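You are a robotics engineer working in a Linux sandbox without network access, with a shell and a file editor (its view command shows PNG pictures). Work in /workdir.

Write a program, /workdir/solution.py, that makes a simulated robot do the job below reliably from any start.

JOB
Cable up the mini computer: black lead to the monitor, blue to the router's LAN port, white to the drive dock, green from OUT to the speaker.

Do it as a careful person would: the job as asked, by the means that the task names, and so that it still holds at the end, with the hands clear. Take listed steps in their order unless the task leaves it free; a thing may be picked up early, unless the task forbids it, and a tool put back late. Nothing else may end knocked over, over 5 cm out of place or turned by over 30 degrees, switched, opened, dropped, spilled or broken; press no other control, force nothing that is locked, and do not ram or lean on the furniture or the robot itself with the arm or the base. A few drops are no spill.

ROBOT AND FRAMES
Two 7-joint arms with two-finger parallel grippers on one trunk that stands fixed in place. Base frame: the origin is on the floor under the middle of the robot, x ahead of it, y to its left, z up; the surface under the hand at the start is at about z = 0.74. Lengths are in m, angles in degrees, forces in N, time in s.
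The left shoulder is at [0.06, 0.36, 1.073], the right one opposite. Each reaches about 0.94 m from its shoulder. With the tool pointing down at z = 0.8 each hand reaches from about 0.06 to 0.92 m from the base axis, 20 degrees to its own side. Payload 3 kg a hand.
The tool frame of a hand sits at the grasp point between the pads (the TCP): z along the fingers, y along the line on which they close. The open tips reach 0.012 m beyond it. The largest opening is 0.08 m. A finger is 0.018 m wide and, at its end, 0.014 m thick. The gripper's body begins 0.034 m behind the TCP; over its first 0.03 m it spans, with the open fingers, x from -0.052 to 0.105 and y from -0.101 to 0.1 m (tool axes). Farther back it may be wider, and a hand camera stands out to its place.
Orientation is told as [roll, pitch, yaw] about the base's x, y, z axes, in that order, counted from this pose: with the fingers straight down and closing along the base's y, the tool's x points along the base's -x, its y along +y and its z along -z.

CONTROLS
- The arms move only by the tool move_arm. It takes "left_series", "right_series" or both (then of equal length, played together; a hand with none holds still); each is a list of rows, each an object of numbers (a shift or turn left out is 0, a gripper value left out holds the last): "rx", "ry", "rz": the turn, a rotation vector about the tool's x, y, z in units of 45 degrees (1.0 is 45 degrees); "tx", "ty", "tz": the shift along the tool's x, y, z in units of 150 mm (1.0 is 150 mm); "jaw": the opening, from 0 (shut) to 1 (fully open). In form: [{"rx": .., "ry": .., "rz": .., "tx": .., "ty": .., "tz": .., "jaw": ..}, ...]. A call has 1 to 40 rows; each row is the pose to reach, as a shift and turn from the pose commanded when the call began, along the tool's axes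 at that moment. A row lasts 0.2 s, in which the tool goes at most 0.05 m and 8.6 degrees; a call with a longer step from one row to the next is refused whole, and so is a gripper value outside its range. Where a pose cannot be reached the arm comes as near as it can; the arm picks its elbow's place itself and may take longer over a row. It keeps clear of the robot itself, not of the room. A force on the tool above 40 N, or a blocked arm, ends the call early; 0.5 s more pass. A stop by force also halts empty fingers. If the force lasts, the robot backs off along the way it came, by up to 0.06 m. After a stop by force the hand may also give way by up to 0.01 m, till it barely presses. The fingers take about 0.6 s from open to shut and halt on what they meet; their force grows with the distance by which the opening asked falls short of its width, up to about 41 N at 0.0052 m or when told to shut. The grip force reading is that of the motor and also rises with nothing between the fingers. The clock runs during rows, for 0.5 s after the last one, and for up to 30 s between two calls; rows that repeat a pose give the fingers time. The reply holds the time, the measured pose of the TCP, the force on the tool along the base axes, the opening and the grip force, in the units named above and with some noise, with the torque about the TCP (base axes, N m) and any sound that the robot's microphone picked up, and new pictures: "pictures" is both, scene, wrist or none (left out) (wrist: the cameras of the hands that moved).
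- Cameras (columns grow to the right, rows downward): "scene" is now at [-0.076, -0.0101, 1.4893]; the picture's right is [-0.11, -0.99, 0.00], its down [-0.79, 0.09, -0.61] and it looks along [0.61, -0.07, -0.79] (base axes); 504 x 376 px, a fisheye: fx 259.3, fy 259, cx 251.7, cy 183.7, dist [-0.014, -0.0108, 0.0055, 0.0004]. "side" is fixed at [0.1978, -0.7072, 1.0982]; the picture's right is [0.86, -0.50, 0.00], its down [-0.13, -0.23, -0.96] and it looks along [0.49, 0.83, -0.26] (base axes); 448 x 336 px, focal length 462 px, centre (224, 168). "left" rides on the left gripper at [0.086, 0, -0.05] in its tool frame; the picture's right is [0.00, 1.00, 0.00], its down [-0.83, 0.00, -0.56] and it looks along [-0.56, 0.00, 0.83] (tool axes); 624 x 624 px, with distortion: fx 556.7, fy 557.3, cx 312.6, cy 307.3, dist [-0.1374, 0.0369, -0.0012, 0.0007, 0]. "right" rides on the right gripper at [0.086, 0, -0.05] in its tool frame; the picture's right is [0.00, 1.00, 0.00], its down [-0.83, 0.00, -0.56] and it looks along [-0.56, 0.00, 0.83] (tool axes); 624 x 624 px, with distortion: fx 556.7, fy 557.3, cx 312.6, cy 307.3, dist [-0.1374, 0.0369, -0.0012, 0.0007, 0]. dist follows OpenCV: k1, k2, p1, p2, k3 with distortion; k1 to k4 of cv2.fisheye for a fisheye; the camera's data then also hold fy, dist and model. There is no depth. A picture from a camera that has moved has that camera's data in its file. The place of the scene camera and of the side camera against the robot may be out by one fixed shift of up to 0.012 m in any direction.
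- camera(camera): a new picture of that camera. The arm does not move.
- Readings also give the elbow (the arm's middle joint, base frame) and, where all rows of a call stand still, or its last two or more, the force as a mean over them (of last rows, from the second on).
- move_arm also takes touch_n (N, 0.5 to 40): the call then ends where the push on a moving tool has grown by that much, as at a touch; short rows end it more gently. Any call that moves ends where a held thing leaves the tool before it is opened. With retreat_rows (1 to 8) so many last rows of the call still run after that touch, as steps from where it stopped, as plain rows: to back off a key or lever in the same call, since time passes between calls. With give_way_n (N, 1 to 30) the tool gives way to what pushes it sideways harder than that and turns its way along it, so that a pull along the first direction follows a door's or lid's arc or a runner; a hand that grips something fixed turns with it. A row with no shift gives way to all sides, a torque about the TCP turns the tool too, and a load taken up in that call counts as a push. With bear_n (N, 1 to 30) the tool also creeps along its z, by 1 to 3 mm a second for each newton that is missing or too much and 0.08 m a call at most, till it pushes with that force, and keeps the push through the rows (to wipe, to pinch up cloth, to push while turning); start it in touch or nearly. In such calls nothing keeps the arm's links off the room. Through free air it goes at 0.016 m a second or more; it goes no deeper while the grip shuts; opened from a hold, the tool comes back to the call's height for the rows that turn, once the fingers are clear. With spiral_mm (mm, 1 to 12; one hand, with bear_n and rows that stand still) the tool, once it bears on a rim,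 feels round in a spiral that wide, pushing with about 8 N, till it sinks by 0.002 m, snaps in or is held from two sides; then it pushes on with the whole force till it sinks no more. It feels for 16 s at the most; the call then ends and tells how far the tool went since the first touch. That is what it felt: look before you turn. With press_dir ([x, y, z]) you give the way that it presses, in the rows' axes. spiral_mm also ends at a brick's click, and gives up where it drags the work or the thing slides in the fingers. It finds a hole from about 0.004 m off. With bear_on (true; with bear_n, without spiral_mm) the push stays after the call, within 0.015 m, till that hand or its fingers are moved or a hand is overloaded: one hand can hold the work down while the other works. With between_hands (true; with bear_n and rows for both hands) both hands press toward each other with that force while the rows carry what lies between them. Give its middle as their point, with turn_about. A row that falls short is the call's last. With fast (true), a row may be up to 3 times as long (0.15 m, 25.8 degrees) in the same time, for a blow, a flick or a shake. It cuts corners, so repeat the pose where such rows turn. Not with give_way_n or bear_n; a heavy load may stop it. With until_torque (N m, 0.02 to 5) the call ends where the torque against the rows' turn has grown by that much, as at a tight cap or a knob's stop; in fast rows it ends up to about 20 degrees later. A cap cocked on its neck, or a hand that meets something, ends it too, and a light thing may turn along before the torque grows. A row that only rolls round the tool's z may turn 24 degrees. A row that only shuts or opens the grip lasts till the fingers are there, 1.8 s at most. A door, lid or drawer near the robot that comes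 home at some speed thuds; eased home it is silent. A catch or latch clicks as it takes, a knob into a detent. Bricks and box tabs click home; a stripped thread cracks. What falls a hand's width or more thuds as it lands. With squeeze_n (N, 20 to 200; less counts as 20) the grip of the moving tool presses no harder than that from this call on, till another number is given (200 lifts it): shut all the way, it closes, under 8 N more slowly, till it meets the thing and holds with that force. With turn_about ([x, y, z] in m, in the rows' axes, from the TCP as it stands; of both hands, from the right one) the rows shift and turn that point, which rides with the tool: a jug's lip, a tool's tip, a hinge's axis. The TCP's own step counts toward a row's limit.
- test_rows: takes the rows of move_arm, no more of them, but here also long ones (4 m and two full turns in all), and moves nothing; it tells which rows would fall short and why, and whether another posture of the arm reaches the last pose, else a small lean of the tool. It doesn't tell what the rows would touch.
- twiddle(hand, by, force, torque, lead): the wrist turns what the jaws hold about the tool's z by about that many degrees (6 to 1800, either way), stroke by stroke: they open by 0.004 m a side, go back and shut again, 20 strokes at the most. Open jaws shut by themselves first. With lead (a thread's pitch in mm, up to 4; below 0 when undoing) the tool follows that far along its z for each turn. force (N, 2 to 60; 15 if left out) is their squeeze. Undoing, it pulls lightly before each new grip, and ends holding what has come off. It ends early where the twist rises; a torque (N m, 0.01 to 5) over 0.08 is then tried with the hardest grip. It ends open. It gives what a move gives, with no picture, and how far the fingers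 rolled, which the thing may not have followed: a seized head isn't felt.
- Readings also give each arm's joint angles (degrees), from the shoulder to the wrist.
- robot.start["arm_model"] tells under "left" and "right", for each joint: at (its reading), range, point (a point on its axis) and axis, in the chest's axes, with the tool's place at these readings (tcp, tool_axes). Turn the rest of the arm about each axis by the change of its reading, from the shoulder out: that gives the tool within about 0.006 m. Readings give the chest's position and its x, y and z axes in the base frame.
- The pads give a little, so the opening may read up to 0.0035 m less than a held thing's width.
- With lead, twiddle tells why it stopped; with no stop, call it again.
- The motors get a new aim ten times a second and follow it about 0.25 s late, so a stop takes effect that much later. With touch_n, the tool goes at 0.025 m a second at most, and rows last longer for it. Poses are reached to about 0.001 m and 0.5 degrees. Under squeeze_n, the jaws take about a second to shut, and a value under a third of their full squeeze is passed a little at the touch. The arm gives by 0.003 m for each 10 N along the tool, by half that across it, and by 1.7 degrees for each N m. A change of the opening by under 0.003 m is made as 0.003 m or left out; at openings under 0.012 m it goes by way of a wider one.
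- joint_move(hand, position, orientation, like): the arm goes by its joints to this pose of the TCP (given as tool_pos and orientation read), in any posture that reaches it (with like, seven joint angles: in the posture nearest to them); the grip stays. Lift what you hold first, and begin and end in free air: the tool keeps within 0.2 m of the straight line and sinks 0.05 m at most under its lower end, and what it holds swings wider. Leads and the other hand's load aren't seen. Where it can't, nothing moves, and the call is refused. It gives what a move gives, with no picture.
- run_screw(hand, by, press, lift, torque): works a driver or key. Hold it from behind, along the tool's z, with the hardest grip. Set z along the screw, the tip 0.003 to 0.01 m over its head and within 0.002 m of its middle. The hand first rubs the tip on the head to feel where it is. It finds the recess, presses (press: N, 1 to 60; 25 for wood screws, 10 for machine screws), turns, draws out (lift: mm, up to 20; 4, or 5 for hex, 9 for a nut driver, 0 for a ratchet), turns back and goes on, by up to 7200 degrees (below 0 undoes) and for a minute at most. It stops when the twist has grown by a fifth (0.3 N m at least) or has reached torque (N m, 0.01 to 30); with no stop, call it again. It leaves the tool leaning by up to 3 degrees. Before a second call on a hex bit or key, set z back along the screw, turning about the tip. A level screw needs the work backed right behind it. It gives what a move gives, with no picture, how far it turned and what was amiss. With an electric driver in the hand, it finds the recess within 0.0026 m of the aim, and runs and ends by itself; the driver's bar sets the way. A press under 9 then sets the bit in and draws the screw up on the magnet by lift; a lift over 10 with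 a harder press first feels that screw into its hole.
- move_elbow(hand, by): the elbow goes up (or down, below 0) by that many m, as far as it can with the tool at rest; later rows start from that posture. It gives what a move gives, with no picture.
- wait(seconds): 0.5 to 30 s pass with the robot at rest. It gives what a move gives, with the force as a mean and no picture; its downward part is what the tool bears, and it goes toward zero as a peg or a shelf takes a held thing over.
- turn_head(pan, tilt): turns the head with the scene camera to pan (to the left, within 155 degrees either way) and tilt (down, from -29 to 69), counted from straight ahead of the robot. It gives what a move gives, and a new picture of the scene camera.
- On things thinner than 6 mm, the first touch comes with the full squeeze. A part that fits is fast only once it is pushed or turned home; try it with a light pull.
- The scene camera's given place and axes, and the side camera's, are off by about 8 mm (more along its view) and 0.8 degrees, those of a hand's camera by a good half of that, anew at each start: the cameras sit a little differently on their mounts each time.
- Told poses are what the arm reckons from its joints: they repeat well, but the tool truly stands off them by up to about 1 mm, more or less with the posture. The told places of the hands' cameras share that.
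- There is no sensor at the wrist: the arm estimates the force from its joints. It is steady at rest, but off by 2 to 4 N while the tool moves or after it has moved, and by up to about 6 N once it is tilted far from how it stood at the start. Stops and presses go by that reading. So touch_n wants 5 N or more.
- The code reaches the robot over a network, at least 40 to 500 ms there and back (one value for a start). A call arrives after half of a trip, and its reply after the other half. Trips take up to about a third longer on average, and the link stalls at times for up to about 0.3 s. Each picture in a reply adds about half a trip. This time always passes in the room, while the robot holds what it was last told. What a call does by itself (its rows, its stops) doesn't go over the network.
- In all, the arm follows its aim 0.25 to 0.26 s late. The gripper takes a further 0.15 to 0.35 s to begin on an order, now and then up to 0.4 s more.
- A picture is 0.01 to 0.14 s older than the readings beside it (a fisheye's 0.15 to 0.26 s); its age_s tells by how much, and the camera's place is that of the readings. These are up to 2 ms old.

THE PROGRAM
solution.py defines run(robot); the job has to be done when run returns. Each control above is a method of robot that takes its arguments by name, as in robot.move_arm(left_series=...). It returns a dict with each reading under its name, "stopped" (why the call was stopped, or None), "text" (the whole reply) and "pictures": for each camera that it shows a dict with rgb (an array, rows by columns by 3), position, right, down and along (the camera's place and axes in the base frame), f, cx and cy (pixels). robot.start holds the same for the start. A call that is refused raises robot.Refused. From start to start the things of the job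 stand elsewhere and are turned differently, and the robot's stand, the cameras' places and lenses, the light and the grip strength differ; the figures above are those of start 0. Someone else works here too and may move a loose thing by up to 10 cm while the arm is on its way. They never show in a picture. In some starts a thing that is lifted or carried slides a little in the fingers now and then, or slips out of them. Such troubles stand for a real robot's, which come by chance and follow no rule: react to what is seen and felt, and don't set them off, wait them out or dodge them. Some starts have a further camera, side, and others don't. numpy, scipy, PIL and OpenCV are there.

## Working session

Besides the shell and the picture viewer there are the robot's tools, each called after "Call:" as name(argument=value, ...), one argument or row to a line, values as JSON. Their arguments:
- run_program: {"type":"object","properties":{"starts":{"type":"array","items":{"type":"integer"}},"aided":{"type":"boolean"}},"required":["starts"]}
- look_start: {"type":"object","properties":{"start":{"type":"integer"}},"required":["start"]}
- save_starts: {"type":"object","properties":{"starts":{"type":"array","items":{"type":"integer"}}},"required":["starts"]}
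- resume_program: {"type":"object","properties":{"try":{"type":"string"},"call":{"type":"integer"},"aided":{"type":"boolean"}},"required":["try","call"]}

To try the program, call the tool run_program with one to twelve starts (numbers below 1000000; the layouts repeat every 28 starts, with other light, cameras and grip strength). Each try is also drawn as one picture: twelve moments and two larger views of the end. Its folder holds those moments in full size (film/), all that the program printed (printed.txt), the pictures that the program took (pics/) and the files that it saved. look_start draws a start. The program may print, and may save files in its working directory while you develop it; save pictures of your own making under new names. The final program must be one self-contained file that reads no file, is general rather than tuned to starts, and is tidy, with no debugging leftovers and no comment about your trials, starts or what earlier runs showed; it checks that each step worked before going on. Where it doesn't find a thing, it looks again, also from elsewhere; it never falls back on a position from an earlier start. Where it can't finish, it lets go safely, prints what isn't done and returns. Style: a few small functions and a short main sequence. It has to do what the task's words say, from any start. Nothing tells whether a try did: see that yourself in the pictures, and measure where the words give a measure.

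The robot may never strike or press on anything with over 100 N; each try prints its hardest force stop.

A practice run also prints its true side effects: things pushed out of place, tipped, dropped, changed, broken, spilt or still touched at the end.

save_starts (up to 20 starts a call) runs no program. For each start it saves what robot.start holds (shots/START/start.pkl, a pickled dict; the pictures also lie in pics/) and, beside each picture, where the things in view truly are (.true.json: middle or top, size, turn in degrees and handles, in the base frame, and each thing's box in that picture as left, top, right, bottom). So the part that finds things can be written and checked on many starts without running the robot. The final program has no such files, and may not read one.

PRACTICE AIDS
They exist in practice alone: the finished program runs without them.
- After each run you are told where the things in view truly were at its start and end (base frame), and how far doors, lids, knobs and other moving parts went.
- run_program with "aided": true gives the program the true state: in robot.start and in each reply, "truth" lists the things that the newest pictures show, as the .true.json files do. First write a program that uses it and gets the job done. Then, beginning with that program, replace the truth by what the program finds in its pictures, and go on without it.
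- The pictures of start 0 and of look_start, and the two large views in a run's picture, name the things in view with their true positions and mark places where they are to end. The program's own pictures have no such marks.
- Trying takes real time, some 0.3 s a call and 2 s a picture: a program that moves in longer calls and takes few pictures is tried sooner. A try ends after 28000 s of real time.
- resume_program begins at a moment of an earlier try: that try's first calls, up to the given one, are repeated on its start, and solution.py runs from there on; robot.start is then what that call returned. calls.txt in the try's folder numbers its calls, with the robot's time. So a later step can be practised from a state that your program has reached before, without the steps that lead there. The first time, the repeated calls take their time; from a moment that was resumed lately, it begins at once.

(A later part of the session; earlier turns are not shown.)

```bash
cd /workdir && cat solution.py
```

```text
"""Cable up the mini computer with four leads, using the hand cameras.

Lengths are in metres and angles in degrees; poses are 4 x 4 matrices.
Board frame: x = 0 at the device faces, x into them, y to the left, z = 0 on the mat.
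Plug frame: origin in the middle of the body's front face, x along the nose, z up.
"""
import re
from collections import Counter, namedtuple
from contextlib import suppress
from itertools import product

import cv2
import numpy as np
from numpy.linalg import inv, norm
from scipy.ndimage import gaussian_filter1d, map_coordinates
from scipy.optimize import least_squares
from scipy.spatial.transform import Rotation

# ---------------------------------------------------------------- the things
Socket = namedtuple("Socket", "y width height")          # height 0: a round hole
Lead = namedtuple("Lead", "name width height nose hue push sockets")

SOCKETS = {
    "monitor": Socket(0.312, 0.0145, 0.0052),
    "router WAN": Socket(0.184, 0.0123, 0.0086),
    "router LAN": Socket(0.140, 0.0123, 0.0086),
    "computer VIDEO": Socket(0.066, 0.0145, 0.0052),
    "computer NET": Socket(0.032, 0.0123, 0.0086),
    "computer USB": Socket(-0.002, 0.0126, 0.0052),
    "computer OUT": Socket(-0.036, 0.0042, 0),
    "computer MIC": Socket(-0.068, 0.0042, 0),
    "drive dock": Socket(-0.165, 0.0126, 0.0052),
    "speaker": Socket(-0.295, 0.0042, 0),
}
WHITE_HUE, METAL_HUE = (2, -0.5, -0.5), (2.4, -1.2, -1.2)
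# nose: length, width, height; hue: the weights of log red, green and blue that set the plug off from the mat
LEADS = [
    Lead("black", 0.020, 0.012, (0.0085, 0.0143, 0.0046), (1.5, -1.25, -1.25), 28, ("monitor", "computer VIDEO")),
    Lead("blue", 0.015, 0.014, (0.012, 0.012, 0.008), (0, -1.5, 1.5), 28, ("router LAN", "computer NET")),
    Lead("white", 0.017, 0.011, (0.0085, 0.012, 0.0046), WHITE_HUE, 22, ("drive dock", "computer USB")),
    Lead("green", 0.011, 0.011, (0.0135, 0.0035, 0.0035), (0, 1.5, -1.5), 22, ("speaker", "computer OUT")),
]
BODY, RELIEF, SOCKET_Z = 0.030, 0.010, 0.034
MAT_Z, MAT_FRONT, MAT_SIDE = 0.746, -0.197, 0.42
DEVICES = [(0.26, 0.364, 0.062), (0.11, 0.214, 0.062), (-0.09, 0.09, 0.062),      # y from, y to, height
           (-0.217, -0.113, 0.062), (-0.345, -0.245, 0.15)]


# ---------------------------------------------------------------- geometry
def frame(place=(0, 0, 0), yaw=0, pitch=0, roll=0):
    pose = np.eye(4)
    pose[:3, :3] = Rotation.from_euler("xyz", [roll, pitch, yaw], degrees=True).as_matrix()
    pose[:3, 3] = place
    return pose


def hand_frame(place, yaw=0, tilt=0, roll=0):
    """A tool pose with the fingers down, their tips swung ahead by tilt."""
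    return frame(place, yaw, -tilt, roll) @ np.diag([-1.0, 1, -1, 1])


def twist(step):
    """The pose for a shift (three numbers) and a rotation vector (three more)."""
    pose = frame(step[:3])
    pose[:3, :3] = Rotation.from_rotvec(step[3:6]).as_matrix()
    return pose


def untwist(pose):
    return np.r_[pose[:3, 3], Rotation.from_matrix(pose[:3, :3]).as_rotvec()]


def turn_between(one, other):
    return np.degrees(norm(untwist(inv(one) @ other)[3:]))


def place(pose, points):
    return np.asarray(points) @ pose[:3, :3].T + pose[:3, 3]


def heading(pose):
    return np.degrees(np.arctan2(pose[1, 0], pose[0, 0]))


def hand_yaw(pose):
    return np.degrees(np.arctan2(-pose[0, 1], pose[1, 1]))


def steps(poses, length=0.035):
    """The way through these poses, cut into steps that the arm can do in one row each."""
    path = [poses[0]]
    for start, end in zip(poses, poses[1:]):
        change = untwist(inv(start) @ end)
        count = int(max(norm(change[:3]) / length, turn_between(start, end) / 7)) + 1
        path += [start @ twist(change * k / count) for k in range(1, count + 1)]
    return path


def on_mat(points):
    return (points[..., 0] > MAT_FRONT) & (abs(points[..., 1]) < MAT_SIDE)


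def lattice(*axes):
    return np.stack(np.meshgrid(*axes, indexing="ij"), -1)


def camera_pose(picture):
    pose = frame(picture["position"])
    u, _, v = np.linalg.svd(np.array([picture["right"], picture["down"], picture["along"]]).T)
    pose[:3, :3] = u @ v
    return pose


class View:
    """A picture in log colours, with the pose of its camera in the frame that points are given in."""

    def __init__(self, picture, pose):
        self.picture, self.pose = picture, pose
        self.colour = np.log(np.asarray(picture["rgb"], np.float32) + 12)

    def project(self, points, pose=None):
        local = place(inv(self.pose if pose is None else pose), points)
        lens, k = self.picture, self.picture["dist"]
        xy = local[..., :2] / np.maximum(local[..., 2:], 1e-3)
        r = np.maximum(norm(xy, axis=-1, keepdims=True), 1e-9)
        if len(k) == 4:
            a = np.arctan(r)
            xy = xy / r * a * (1 + k[0] * a ** 2 + k[1] * a ** 4 + k[2] * a ** 6 + k[3] * a ** 8)
        else:
            p = np.array([k[3], k[2]])
            xy = xy * (1 + k[0] * r ** 2 + k[1] * r ** 4 + 2 * (xy @ p)[..., None]) + p * r ** 2
        return xy * [lens["f"], lens["fy"]] + [lens["cx"], lens["cy"]]

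    def at(self, pixels):
        """The log colours at a grid of pixels; NaN outside the picture."""
        pixels = np.clip(pixels, -99, 9999).astype(np.float32)
        return cv2.remap(self.colour, pixels, None, cv2.INTER_LINEAR, borderValue=(np.nan,) * 3)

    def sample(self, points):
        return self.at(self.project(points))

    def covers(self, points):
        return not np.isnan(self.sample(points[None])).any()


# ---------------------------------------------------------------- seeing the board
def tealness(colour):
    r, g, b = np.moveaxis(colour, -1, 0)
    return np.clip((g - r - 0.1) / 0.08, 0, 1) * np.clip((0.3 - abs(b - g)) / 0.1, 0, 1) * np.clip(g - 3.9, 0, 0.2) / 0.2


def find_board(views, cell=0.004):
    """Match the teal mat's outline in base-frame views. Gives the board's pose and a score up to 1."""
    floor = lattice(np.arange(0.2, 1.3, cell), np.arange(-0.8, 0.9, cell), [MAT_Z])[:, :, 0]
    seen = np.array([tealness(view.sample(floor)) for view in views])
    teal = np.nan_to_num(np.fmax.reduce(seen), nan=0.25).astype(np.float32)
    patch = lattice(np.arange(-0.32, 0.14, cell), np.arange(-0.52, 0.52, cell), [0])[:, :, 0]
    found = []
    for yaw in np.arange(-20, 20.1, 0.5):
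        x, y, _ = np.moveaxis(place(frame(yaw=-yaw), patch), -1, 0)
        outside = np.maximum(MAT_FRONT - x, abs(y) - MAT_SIDE)
        mat = (outside < 0) & (x < -0.006)
        rest = (outside > 0) & (outside < 0.04) & (x < 0.03)
        for low, high, _ in DEVICES:
            rest |= (x > -0.006) & (x < 0.05) & (y > low) & (y < high)
        match = cv2.matchTemplate(teal, (mat / mat.sum() - rest / rest.sum()).astype(np.float32), cv2.TM_CCORR)
        i, j = np.unravel_index(match.argmax(), match.shape)
        found.append((frame(floor[i, j] - patch[0, 0], yaw), match[i, j]))
    return max(found, key=lambda f: f[1])


def find_hole(view, socket, near, window, contrast=0.1, cell=0.000125):
    """The point on the face plane, within window of near, at which the view shows this socket; or None."""
    half = np.array([socket.width, socket.height or socket.width]) / 2
    n = ((half + 0.002) / cell).astype(int)
    yz = lattice(np.arange(-n[0], n[0] + 1), np.arange(-n[1], n[1] + 1)) * cell
    rim = (abs(yz) - half).max(-1) if socket.height else norm(yz, axis=-1) - half[0]
    kernel = rim * np.exp(-(rim / 0.00045) ** 2 / 2)
    kernel /= np.where(kernel > 0, kernel[kernel > 0].sum(), -kernel[kernel < 0].sum())
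    m = int(window / cell)
    grid = near + lattice([0], *(np.arange(-k - m, k + m + 1) * cell for k in n))[0]
    grey = view.sample(grid).mean(-1)
    if np.isnan(grey).any():
        return None
    match = cv2.matchTemplate(grey, kernel.astype(np.float32), cv2.TM_CCORR)
    i, j = np.unravel_index(match.argmax(), match.shape)
    if match[i, j] < contrast or not (0 < i < 2 * m and 0 < j < 2 * m):
        return None
    fine = [(a - c) / (2 * (a - 2 * b + c)) for a, b, c in (match[i - 1:i + 2, j], match[i, j - 1:j + 2])]
    return near + cell * np.array([0, i + fine[0] - m, j + fine[1] - m])


def adjust_camera(shots, mount, board):
    """Fit the camera's mount and the board's pose to the sockets in (picture, tool pose) shots.

    Gives both, and the number of socket sightings that agree with them."""
    holes = np.array([(0, s.y, SOCKET_Z) for s in SOCKETS.values()])
    slack = np.array([0.005] * 3 + [0.008] * 3 + [0.01, 0.01, 0.02])
    views = [View(picture, None) for picture, _ in shots]
    x, sightings = np.zeros(9), {}

    def fitted(x):
        step = x * slack
        return mount @ twist(step[:6]), board @ twist(np.r_[step[6:8], 0, 0, 0, step[8]])

    def cameras(x):
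        new_mount, new_board = fitted(x)
        return [inv(new_board) @ tool @ new_mount for _, tool in shots]

    def misses(x):
        at = [view.project(holes, pose) for view, pose in zip(views, cameras(x))]
        return np.concatenate([at[v][h] - pixel for (v, h), pixel in sightings.items()] + [x / 3])

    everyone = range(len(views))
    for chosen, window, spread in [([v], 0.014 if v == 0 else 0.009, 3) for v in everyone] + \
            [(everyone, 0.004, 1.5), (everyone, 0.002, 0.8)]:
        for v in chosen:
            views[v].pose = cameras(x)[v]
            for h, socket in enumerate(SOCKETS.values()):
                sightings.pop((v, h), None)
                hole = find_hole(views[v], socket, holes[h], window)
                if hole is not None:
                    sightings[v, h] = views[v].project(hole)
        x = least_squares(misses, x, loss="soft_l1" if spread > 2 else "cauchy", f_scale=spread).x
    return *fitted(x), int((norm(misses(x)[:-len(x)].reshape(-1, 2), axis=1) < 2).sum())


# ---------------------------------------------------------------- seeing the plugs
HUE_ON_TABLE = dict.fromkeys((WHITE_HUE, METAL_HUE), (-2.5, 0, 2.5))      # against beige instead of teal
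MAT_GRID = lattice(np.arange(-0.29, 0.03, 0.001), np.arange(-0.5, 0.5, 0.001), [0.005])[:, :, 0]
# how far a guessed pose may be off: along x, y, z and about x, y, z
LEVEL = (0.01, 0.01, 0.0003, 0.1, 0.1, 20)
ASKEW = (0.005, 0.003, 0.003, 8, 8, 8)
IN_HAND = (0.0015, 0.0003, 0.002, 3, 5, 0.3)
IN_SOCKET = (0.001, 0.001, 0.0005, 1, 1, 1)


def middle(plug):
    return place(plug, (-BODY / 2, 0, 0))


def angles(plug):
    """Roll, pitch (nose down) and yaw."""
    return Rotation.from_matrix(plug[:3, :3]).as_euler("xyz", degrees=True)


def loft(*rings):
    """Points round a row of rounded rectangles, each given as x, width, height and corner radius."""
    angle = np.radians(np.add.outer([0, 90, 180, 270], [0.1, 30, 60, 89.9]).ravel())
    way = np.c_[np.cos(angle), np.sin(angle)]
    return np.concatenate([np.c_[np.full(16, x), np.sign(way) * (np.array([w, h]) / 2 - r) + r * way]
                           for x, w, h, r in rings])


def plug_parts(lead, nose=True):
    """The convex parts of a plug, each with the colour weights that show it (None: it only hides others)."""
    w, h, tail = lead.width, lead.height, -BODY - RELIEF
    end = (w - 0.0014, h - 0.0014, 0.0013)
    parts = [(loft((0, *end), (-0.0007, w, h, 0.002), (0.0007 - BODY, w, h, 0.002), (-BODY, *end)), lead.hue),
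             (loft((-BODY, 0.008, 0.008, 0.004), (tail, 0.0055, 0.0055, 0.00275)), lead.hue),
             (loft((tail, 0.004, 0.004, 0.002), (tail - 0.01, 0.006, 0.006, 0.003)), None)]
    if nose:                                  # its sides mirror the mat, so that only its top shows
        length, w, h = lead.nose
        parts.append((lattice([0, length], [-w / 2, w / 2], [h / 2 if w != h else 0]).reshape(-1, 3), METAL_HUE))
    return parts


def outline(view, pose, parts, covers):
    """The plug's visible outline: points (plug frame), outward normals in the picture, and colour weights."""
    clouds = [place(pose, cloud) for cloud, _ in parts] + list(covers)
    pixels = [view.project(cloud).astype(np.float32) for cloud in clouds]
    hulls = [cv2.convexHull(p, returnPoints=False)[:, 0] for p in pixels]
    shapes = [p[hull] for p, hull in zip(pixels, hulls)]
    eye = view.pose[:3, 3]
    hides_beyond = [0] * len(parts) + [norm(cover - eye, axis=1).min() + 0.008 for cover in covers]
    found = []
    for k, (cloud, hue) in enumerate(parts):
        if hue is None:
            continue
        ring = np.r_[hulls[k], hulls[k][0]]
        run = np.r_[0, np.cumsum(norm(np.diff(pixels[k][ring], axis=0), axis=1))]
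        along = np.arange(0, run[-1], 3.0)
        points = np.array([np.interp(along, run, axis) for axis in cloud[ring].T]).T
        sides = np.diff(pixels[k][ring], axis=0)[np.searchsorted(run, along, "right") - 1]
        normals = sides[:, ::-1] * [1, -1] / norm(sides, axis=1, keepdims=True)
        rays = place(pose, points) - eye
        for point, normal, pixel, far, teal in zip(points, normals, view.project(eye + rays).tolist(), norm(rays, axis=1),
                                                   on_mat(eye - rays * eye[2] / rays[:, 2:])):
            if not any(far > hides_beyond[other] and cv2.pointPolygonTest(shape, pixel, True) > -2
                       for other, shape in enumerate(shapes) if other != k):
                found.append([*point, *normal, *(hue if teal else HUE_ON_TABLE.get(hue, hue))])
    return np.split(np.reshape(found, (-1, 8)), [3, 5], axis=1)


def find_edges(view, pixels, normals, hues, reach):
    """For each outline point: how far out the best edge lies (pixels), and how strong it is."""
    steps = np.arange(-reach - 3, reach + 3.1, 0.5)
    at = (pixels[:, None] + steps[:, None] * normals[:, None]).astype(np.float32)
    side = (normals[:, None, ::-1] * [1, -1]).astype(np.float32)
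    colour = np.mean([view.at(at + k * side) for k in (-1, 0, 1)], axis=0)
    fall = np.nan_to_num(-2 * gaussian_filter1d((colour * hues[:, None]).sum(-1), 2, order=1))
    best = 5 + (fall * np.exp(-(steps / reach) ** 2 / 2))[:, 5:-5].argmax(1)
    a, b, c = (fall[np.arange(len(best)), best + k] for k in (-1, 0, 1))
    return steps[best] + 0.5 * np.clip((a - c) / np.minimum(2 * (a - 2 * b + c), -1e-6), -1, 1), b


def fit_plug(views, parts, guess, slack, reaches=(14, 10, 6, 4, 2.5), covers=()):
    """Fit a plug's outline near a guessed pose. Gives the pose and the share of the outline that lies on edges."""
    slack = np.r_[slack[:3], np.radians(slack[3:])]
    x = np.zeros(4 + 2 * len(views))          # the change of pose, then a small shift for each further view
    centre = frame((-BODY / 2, 0, 0))

    def pose(step):
        return guess @ centre @ twist(step[:6] * slack) @ inv(centre)

    def pixels(step):
        plug, shifts = pose(step), np.r_[0, 0, step[6:] / 2].reshape(-1, 2)
        return [view.project(place(plug, line[0])) + shift for view, line, shift in zip(views, lines, shifts)]

    def across(step):
        return np.concatenate([(at * line[1]).sum(1) for at, line in zip(pixels(step), lines)])
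< truncated lines 322-764 >
...train(seat(name) @ inv(spot) @ regrip)) for a in (arm, arm.other))
        room = min(clearance(place(p, HAND), EQUIPMENT) for p in (regrip, pose))
        points = place(spot, ground)
        cost = 200 * survey.clutter(points[distances(points, own) > 0]) + 200 * norm(middle(spot) - middle(plug))
        cost += 0.2 * abs(turn) + 0.02 * abs(heading(spot)) + 0.2 * roll + 5000 * max(0.008 - room, 0)
        cost += 8 * max(count_near(arm.notes.tried, pose[:3, 3], 0.02) - 1, 0)      # not the same spot over and over
        choices.append((cost + 500 * (max(strain - 0.96, 0) + max(arm.strain(pose) - 0.98, 0)), pose))
    return min(choices, key=lambda choice: choice[0])[1]


# ---------------------------------------------------------------- handling a plug
def look_at(arm, target, distance, yaw=0, tilt=0):
    arm.travel(arm.aimed(target, distance, yaw, tilt), jaw=0.03)
    if distance > 0.3:
        arm.raise_elbow()
    return arm.look()


def search(arms, lead, name):
    """Look over the mat, from one place after another, for a plug of this lead that can be taken."""
    notes, side, choices = arms[0].notes, np.sign(SOCKETS[lead.sockets[0]].y), []
    looks = [(x, y * side, yaw) for x, yaw in ((-0.11, 0), (-0.16, 30)) for y in (0.08, 0.28, -0.08, -0.28)]
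    if notes.left_at is not None:
        looks.insert(0, (-0.11, np.clip(notes.left_at[1], -0.28, 0.28), 0))
    for x, y, yaw in looks:
        arm = min(arms, key=lambda a: a.strain(hand_frame((x, y, 0.2))) - 0.1 * (not a.parked))
        survey = Survey([look_at(arm, (x, y, 0), 0.36, -yaw * arm.sign, -5)], [lead])
        for _, plug in survey.plugs:
            whole = survey.views[0].covers(place(plug, lattice([-0.045, 0.018], [-0.01, 0.01], [0]).reshape(-1, 3)))
            grasp = whole and choose_grasp(arms, survey, lead, plug, name)
            if grasp:
                doubts = count_near(notes.doubted + survey.faint, middle(plug), 0.03)
                cost = doubts + 0.5 * (not grasp.firm) + norm(middle(plug) - seat(name)[:3, 3]) / 2
                choices.append((cost, grasp, plug, survey))
        if any(choice[0] < 1 for choice in choices):
            break
    if not choices:
        raise Trouble(f"no loose {lead.name} plug was seen that could be taken")
    return min(choices, key=lambda choice: choice[0])[1:]


def inspect(arm, lead, plug, yaw, name):
    """Look closely at a plug from its side and along it. Gives its pose and the way to take it."""
    target = middle(plug)
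    turn = (75, 45, 100)[count_near(arm.notes.doubted, target, 0.03) % 3]
    aside = look_at(arm, target, 0.18, yaw - np.copysign(turn, yaw if abs(yaw) > 30 else -arm.sign))
    along = look_at(arm, target, 0.17, yaw, 8)
    for views in ([along, aside], [along], [aside]):
        survey = Survey(views, LEADS, target, 0.065)
        for owner, pose in sorted(survey.plugs, key=lambda thing: norm(middle(thing[1]) - target)):
            if owner is lead and norm(middle(pose) - target) < 0.03:
                grasp = choose_grasp([arm], survey, lead, pose, name)
                if grasp:
                    return pose, grasp
    arm.notes.doubted.append(target)
    raise Trouble(f"on a closer look there is no {lead.name} plug to be taken here")


def lower_fingers(arm, pose):
    """Come down gently to this pose; where a finger lands on something, try a little to either side."""
    height = 0.038
    for aside in (0, 0.0014, -0.0014):
        goal = pose @ frame((0, aside, 0))
        arm.move(frame((0, 0, height)) @ goal)
        arm.move(goal, step=0.004, touch_n=7)
        short = arm.pose()[2, 3] - goal[2, 3]
        if short < 0.0025:
            return
        height = short + 0.004
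        arm.move(arm.shifted(z=0.004))
    raise Trouble("the fingers came down on something")


def take(arm, lead, plug, grasp):
    """Come down over the plug and shut the jaws on it."""
    arm.notes.tried.append(grasp.pose[:3, 3])
    arm.travel(frame((0, 0, 0.045)) @ grasp.pose, jaw=grasp.opening)
    lower_fingers(arm, grasp.pose)
    arm.lead, arm.held, arm.snapped = lead, inv(grasp.pose) @ plug, False
    arm.grip(0)
    check_grip(arm, grasp.firm)
    if arm.read("finger_gap") < lead.width + 0.004:           # the jaws have turned it into line
        arm.held = frame(yaw=90 - (heading(arm.held) + 90) % 180) @ arm.held


def check_grip(arm, firm=True):
    gap, lead = arm.read("finger_gap"), arm.lead
    least, most = (lead.width, lead.width) if firm else (lead.height, np.hypot(lead.width, BODY + RELIEF))
    if not least - 0.003 < gap < most + 0.0005:
        raise Trouble(f"the {lead.name} plug is not between the fingers")


def carry(arm, *plug_poses):
    arm.move(*[pose @ inv(arm.held) for pose in plug_poses], step=0.022)
    check_grip(arm)


def lift(arm):
    """Raise the held plug off the mat and draw it back to where the hand can turn."""
    plug = arm.pose() @ arm.held
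    up = frame((0, 0, 0.024)) @ plug
    carry(arm, frame((0, 0, 0.012)) @ plug, up, frame((min(-0.115 - middle(plug)[0], 0), 0, 0.005)) @ up)


def face_devices(arm):
    """Turn the held plug toward the devices. The hand stands upright for this, or its wrist would wind up."""
    pose = arm.pose()
    upright = hand_frame(pose[:3, 3] + (0, 0, 0.005), hand_yaw(pose))
    carry(arm, upright @ arm.held, arm.in_reach(hand_frame((-0.118, pose[1, 3], 0.06))) @ arm.held)


def let_go(arm):
    """Free the plug and draw the hand away. In a socket it has close neighbours; on the mat it may roll and wedge."""
    if arm.lead:
        arm.notes.left_at = arm.pose()[:3, 3]
        arm.grip(max(arm.read("finger_gap"), 0.011) + (0.0045 if arm.pose()[2, 3] > 0.03 else 0.009))
    arm.lead = arm.held = None
    arm.move(arm.pose() @ frame((0, 0, -0.022)), step=0.02)
    arm.move(arm.shifted(-0.015, 0, 0.03), step=0.02, jaw=min(arm.read("finger_gap") + 0.015, 0.08))


def shift(arm, release):
    """Lift the held plug a little and put it down with the tool at the release pose."""
    up, over = arm.shifted(z=0.02), frame((0, 0, 0.02)) @ release
    arm.move(up, frame(over[:3, 3] - up[:3, 3]) @ up, over, step=0.015)
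    arm.move(release, step=0.006, touch_n=7)
    let_go(arm)


def fetch(arms, lead, name):
    """Take a loose plug of this lead in a firm grip, first shifting it if it lies badly. Gives the arm."""
    for _ in range(4):
        grasp, plug, overview = search(arms, lead, name)
        arm = grasp.arm
        plug, grasp = inspect(arm, lead, plug, hand_yaw(grasp.pose), name)
        take(arm, lead, plug, grasp)
        if grasp.firm:
            lift(arm)
            return arm
        shift(arm, choose_release(arm, overview, plug, name))
    raise Trouble(f"no firm grip on the {lead.name} plug")


def fit_held(view, lead, guess, gap, thorough):
    """A held plug's pose and score. A poor fit is tried from other guesses, also by colour alone in case of glare."""
    pads = [lattice([-0.009, 0.009], [side * gap / 2, side * 0.03], [-0.006, 0.012]).reshape(-1, 3) for side in (-1, 1)]
    held, score = fit_plug([view], plug_parts(lead, nose=False), guess, IN_HAND, covers=pads)
    if score > 0.75 and not thorough:
        return held, score
    guesses = [held] + [frame((x, 0, 0.01 + z), pitch=pitch) @ frame((0, 0, -0.01)) @ guess
                        for x, z, pitch in product((0, 0.005, -0.005), (0, -0.004), (0, 10, -10, 20, -20, 40))]
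    hues = [lead.hue] + [tuple(1.5 * (lead.hue - np.mean(lead.hue)))] * (sum(lead.hue) != 0)
    fits = [fit_plug([view], plug_parts(lead._replace(hue=hue), nose=False), start, IN_HAND, covers=pads)
            for hue, start in product(hues, guesses)]
    return max(fits, key=lambda fit: fit[1] - turn_between(guess, fit[0]) / 200)


def see_in_hand(arm, thorough):
    """Measure how the plug sits in the fingers, with the mat behind it."""
    y = (arm.pose() @ arm.held)[1, 3]
    carry(arm, arm.in_reach(frame((-0.105, y, 0.033), pitch=30) @ inv(arm.held)) @ arm.held)
    held, score = fit_held(View(arm.snap(), arm.mount), arm.lead, arm.held, arm.read("finger_gap"), thorough)
    if score < 0.55:
        raise Trouble(f"the {arm.lead.name} plug sits askew in the fingers")
    arm.held = held


def see_socket(arm, name):
    """Measure the pose that the plug must reach, from two places where the cord does not hide the socket."""
    nominal, sightings = seat(name)[:3, 3], []
    for y, z in ((0.03, 0.044), (-0.03, 0.044), (0.02, 0.07), (-0.045, 0.06), (0.045, 0.04)):
        arm.move(hand_frame(nominal + (-0.085, y * arm.sign, z), tilt=28), step=0.022)
        view = arm.look()
        hole = find_hole(view, SOCKETS[name], nominal, 0.006, contrast=0.4)
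        if hole is not None:
            sightings.append((view, view.project(hole)))
        if len(sightings) == 2:
            break
    if not sightings:
        raise Trouble(f"the {name} socket was not seen")
    fit = least_squares(lambda d: np.concatenate([v.project(nominal + d) - at for v, at in sightings] + [d[:1] * 500]),
                        np.zeros(3), x_scale=0.001)
    return frame(nominal + fit.x)


def holds(arm):
    """Whether the held plug stays where it is under a light pull."""
    start = arm.pose()
    for pull in (0.0035, *[0.0015] * 8):
        arm.move(arm.shifted(x=-pull), step=0.002, touch_n=15)
        if start[0, 3] - arm.pose()[0, 3] > 0.003:
            return False
        if arm.read("contact_force") @ arm.board[:3, 0] > 2.5:
            break
    arm.move(arm.shifted(x=0.002))
    return True


def push_home(arm, name, socket, insist=True):
    """Push the held plug straight in, and harder if it does not snap. Tells whether it holds.

    A plug that stops well short may have slid in the fingers: only when insisting is it felt into the hole."""
    def way_left():
        return -(inv(socket) @ arm.pose() @ arm.held)[0, 3]

    arm.notes.used[name] = arm
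    arm.notes.home.pop(name, None)
    arm.move(arm.shifted(x=max(way_left(), 0) + 0.013), step=0.0015, touch_n=arm.lead.push)
    if not arm.snapped:
        press = {"bear_n": 30, "press_dir": arm.pose()[0, :3].tolist()}
        if way_left() < 0.0015:
            arm.send([{}] * 8, **press)
        elif way_left() < 0.0035 or insist:
            arm.send([{}] * 3, spiral_mm=3, **press)
        else:
            return False
    arm.snapped &= (fast := holds(arm))
    if arm.snapped:
        arm.notes.home[name] = None
    return fast


def insert(arm, name):
    """Bring the held plug to the socket, plug it in and let go."""
    gripped = arm.held
    face_devices(arm)
    for again in (False, True):
        carry(arm, hand_frame((-0.11, SOCKETS[name].y, 0.062), tilt=10) @ arm.held)
        socket = see_socket(arm, name)
        carry(arm, socket @ frame((-0.085, 0, 0.008)))
        see_in_hand(arm, thorough=again)
        if turn_between(gripped, arm.held) > 13 or clearance(place(seat(name) @ inv(arm.held), HAND), EQUIPMENT) < 0.001:
            raise Trouble(f"the {arm.lead.name} plug has slid too far in the fingers")
        carry(arm, socket @ frame((-0.075, 0, 0.004)), socket @ frame((-arm.lead.nose[0] - 0.015, 0, 0)))
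        for gap in (0.007, 0.003):
            carry(arm, socket @ frame((-arm.lead.nose[0] - gap, 0, 0)))
        arm.notes.pushes[name] = 0
        if push_home(arm, name, socket, insist=again) or not draw_back(arm):
            return let_go(arm)
    raise Trouble(f"the {arm.lead.name} plug did not go in")


def draw_back(arm):
    """Draw the held plug away from the socket, unless it sticks there. Tells whether it came free."""
    goal = arm.shifted(x=-0.025)
    arm.move(goal, step=0.002, touch_n=12)
    arm.snapped = False
    return arm.pose()[0, 3] < goal[0, 3] + 0.005


def push_again(arm, lead, name, plug):
    """Take a plug that may stand out of its socket where it is, and push it home."""
    arm.notes.pushes[name] += 1
    take(arm, lead, plug, Grasp(0, arm, firm_pose(plug, name), lead.width + 0.005, True))
    push_home(arm, name, seat(name))
    let_go(arm)


def recover(arm):
    """Put down whatever the hand still holds, and take the arm away."""
    with suppress(Trouble):
        if arm.lead and arm.read("finger_gap") > 0.003 and arm.pose()[2, 3] > 0.028:
            arm.move(arm.shifted(x=min(-0.125 - arm.pose()[0, 3], 0)), step=0.01, touch_n=15)
            arm.move(hand_frame((*arm.pose()[:2, 3], 0.016), hand_yaw(arm.pose()), 15), step=0.006, touch_n=7)
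    with suppress(Trouble):
        if arm.lead or arm.pose()[2, 3] < 0.08:
            let_go(arm)
    with suppress(Trouble):
        arm.park()


def see_seated(arm, lead, name):
    """The pose of this lead's plug in the socket, as seen from above; None if it is not there."""
    target = seat(name)[:3, 3] - (0.02, 0, 0)
    guesses = [seat(name) @ frame((-out, 0, 0)) for out in np.arange(0, lead.nose[0], 0.002)]
    for yaw, tilt in ((0, -10), (25, 0), (-25, 0)):
        views = [look_at(arm, target, 0.24, yaw, tilt)]
        plug, score = best_fits(views, plug_parts(lead, nose=False), guesses, IN_SOCKET, (4, 3, 2.5))[0]
        if score > 0.45:
            return plug
    return None


def connect(arms, lead, name):
    """Work at this socket until a plug of this lead is seen to sit in it. Tells whether that came about."""
    notes = arms[0].notes
    notes.left_at = None
    for _ in range(8):
        try:
            plug = see_seated(notes.used[name], lead, name) if name in notes.used else None
            if plug is None:
                insert(fetch(arms, lead, name), name)
            elif notes.is_home(name, plug[0, 3]):
                return True
            elif notes.pushes[name] < 2:
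                push_again(notes.used[name], lead, name, plug)
            else:
                return plug[0, 3] > -0.0015
        except Trouble as trouble:
            print(f"Trying again, {lead.name} lead to {name}: {trouble}.")
            for arm in arms:
                recover(arm)
    return False


def set_up(robot):
    board, notes = locate_board(robot), Notes()
    arms = left, right = Arm(robot, "left", board, notes), Arm(robot, "right", board, notes)
    left.other, right.other = right, left
    calibrate(right)
    left.board = right.board
    calibrate(left)
    return arms


def run(robot):
    try:
        arms = set_up(robot)
    except Trouble as trouble:
        print(f"Not done: no lead is plugged in, as {trouble}.")
        return
    for _ in range(5):                        # handling one lead may unplug another: go round until nothing needs doing
        grips = len(arms[0].notes.tried)
        missing = [f"{lead.name} lead to {name}" for lead in LEADS for name in lead.sockets
                   if not connect(arms, lead, name)]
        if len(arms[0].notes.tried) == grips:
            break
    for arm in arms:
        with suppress(Trouble):
            arm.park()
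    print(f"Not done: {', '.join(missing)}." if missing else "All four leads are plugged in at both ends.")
```

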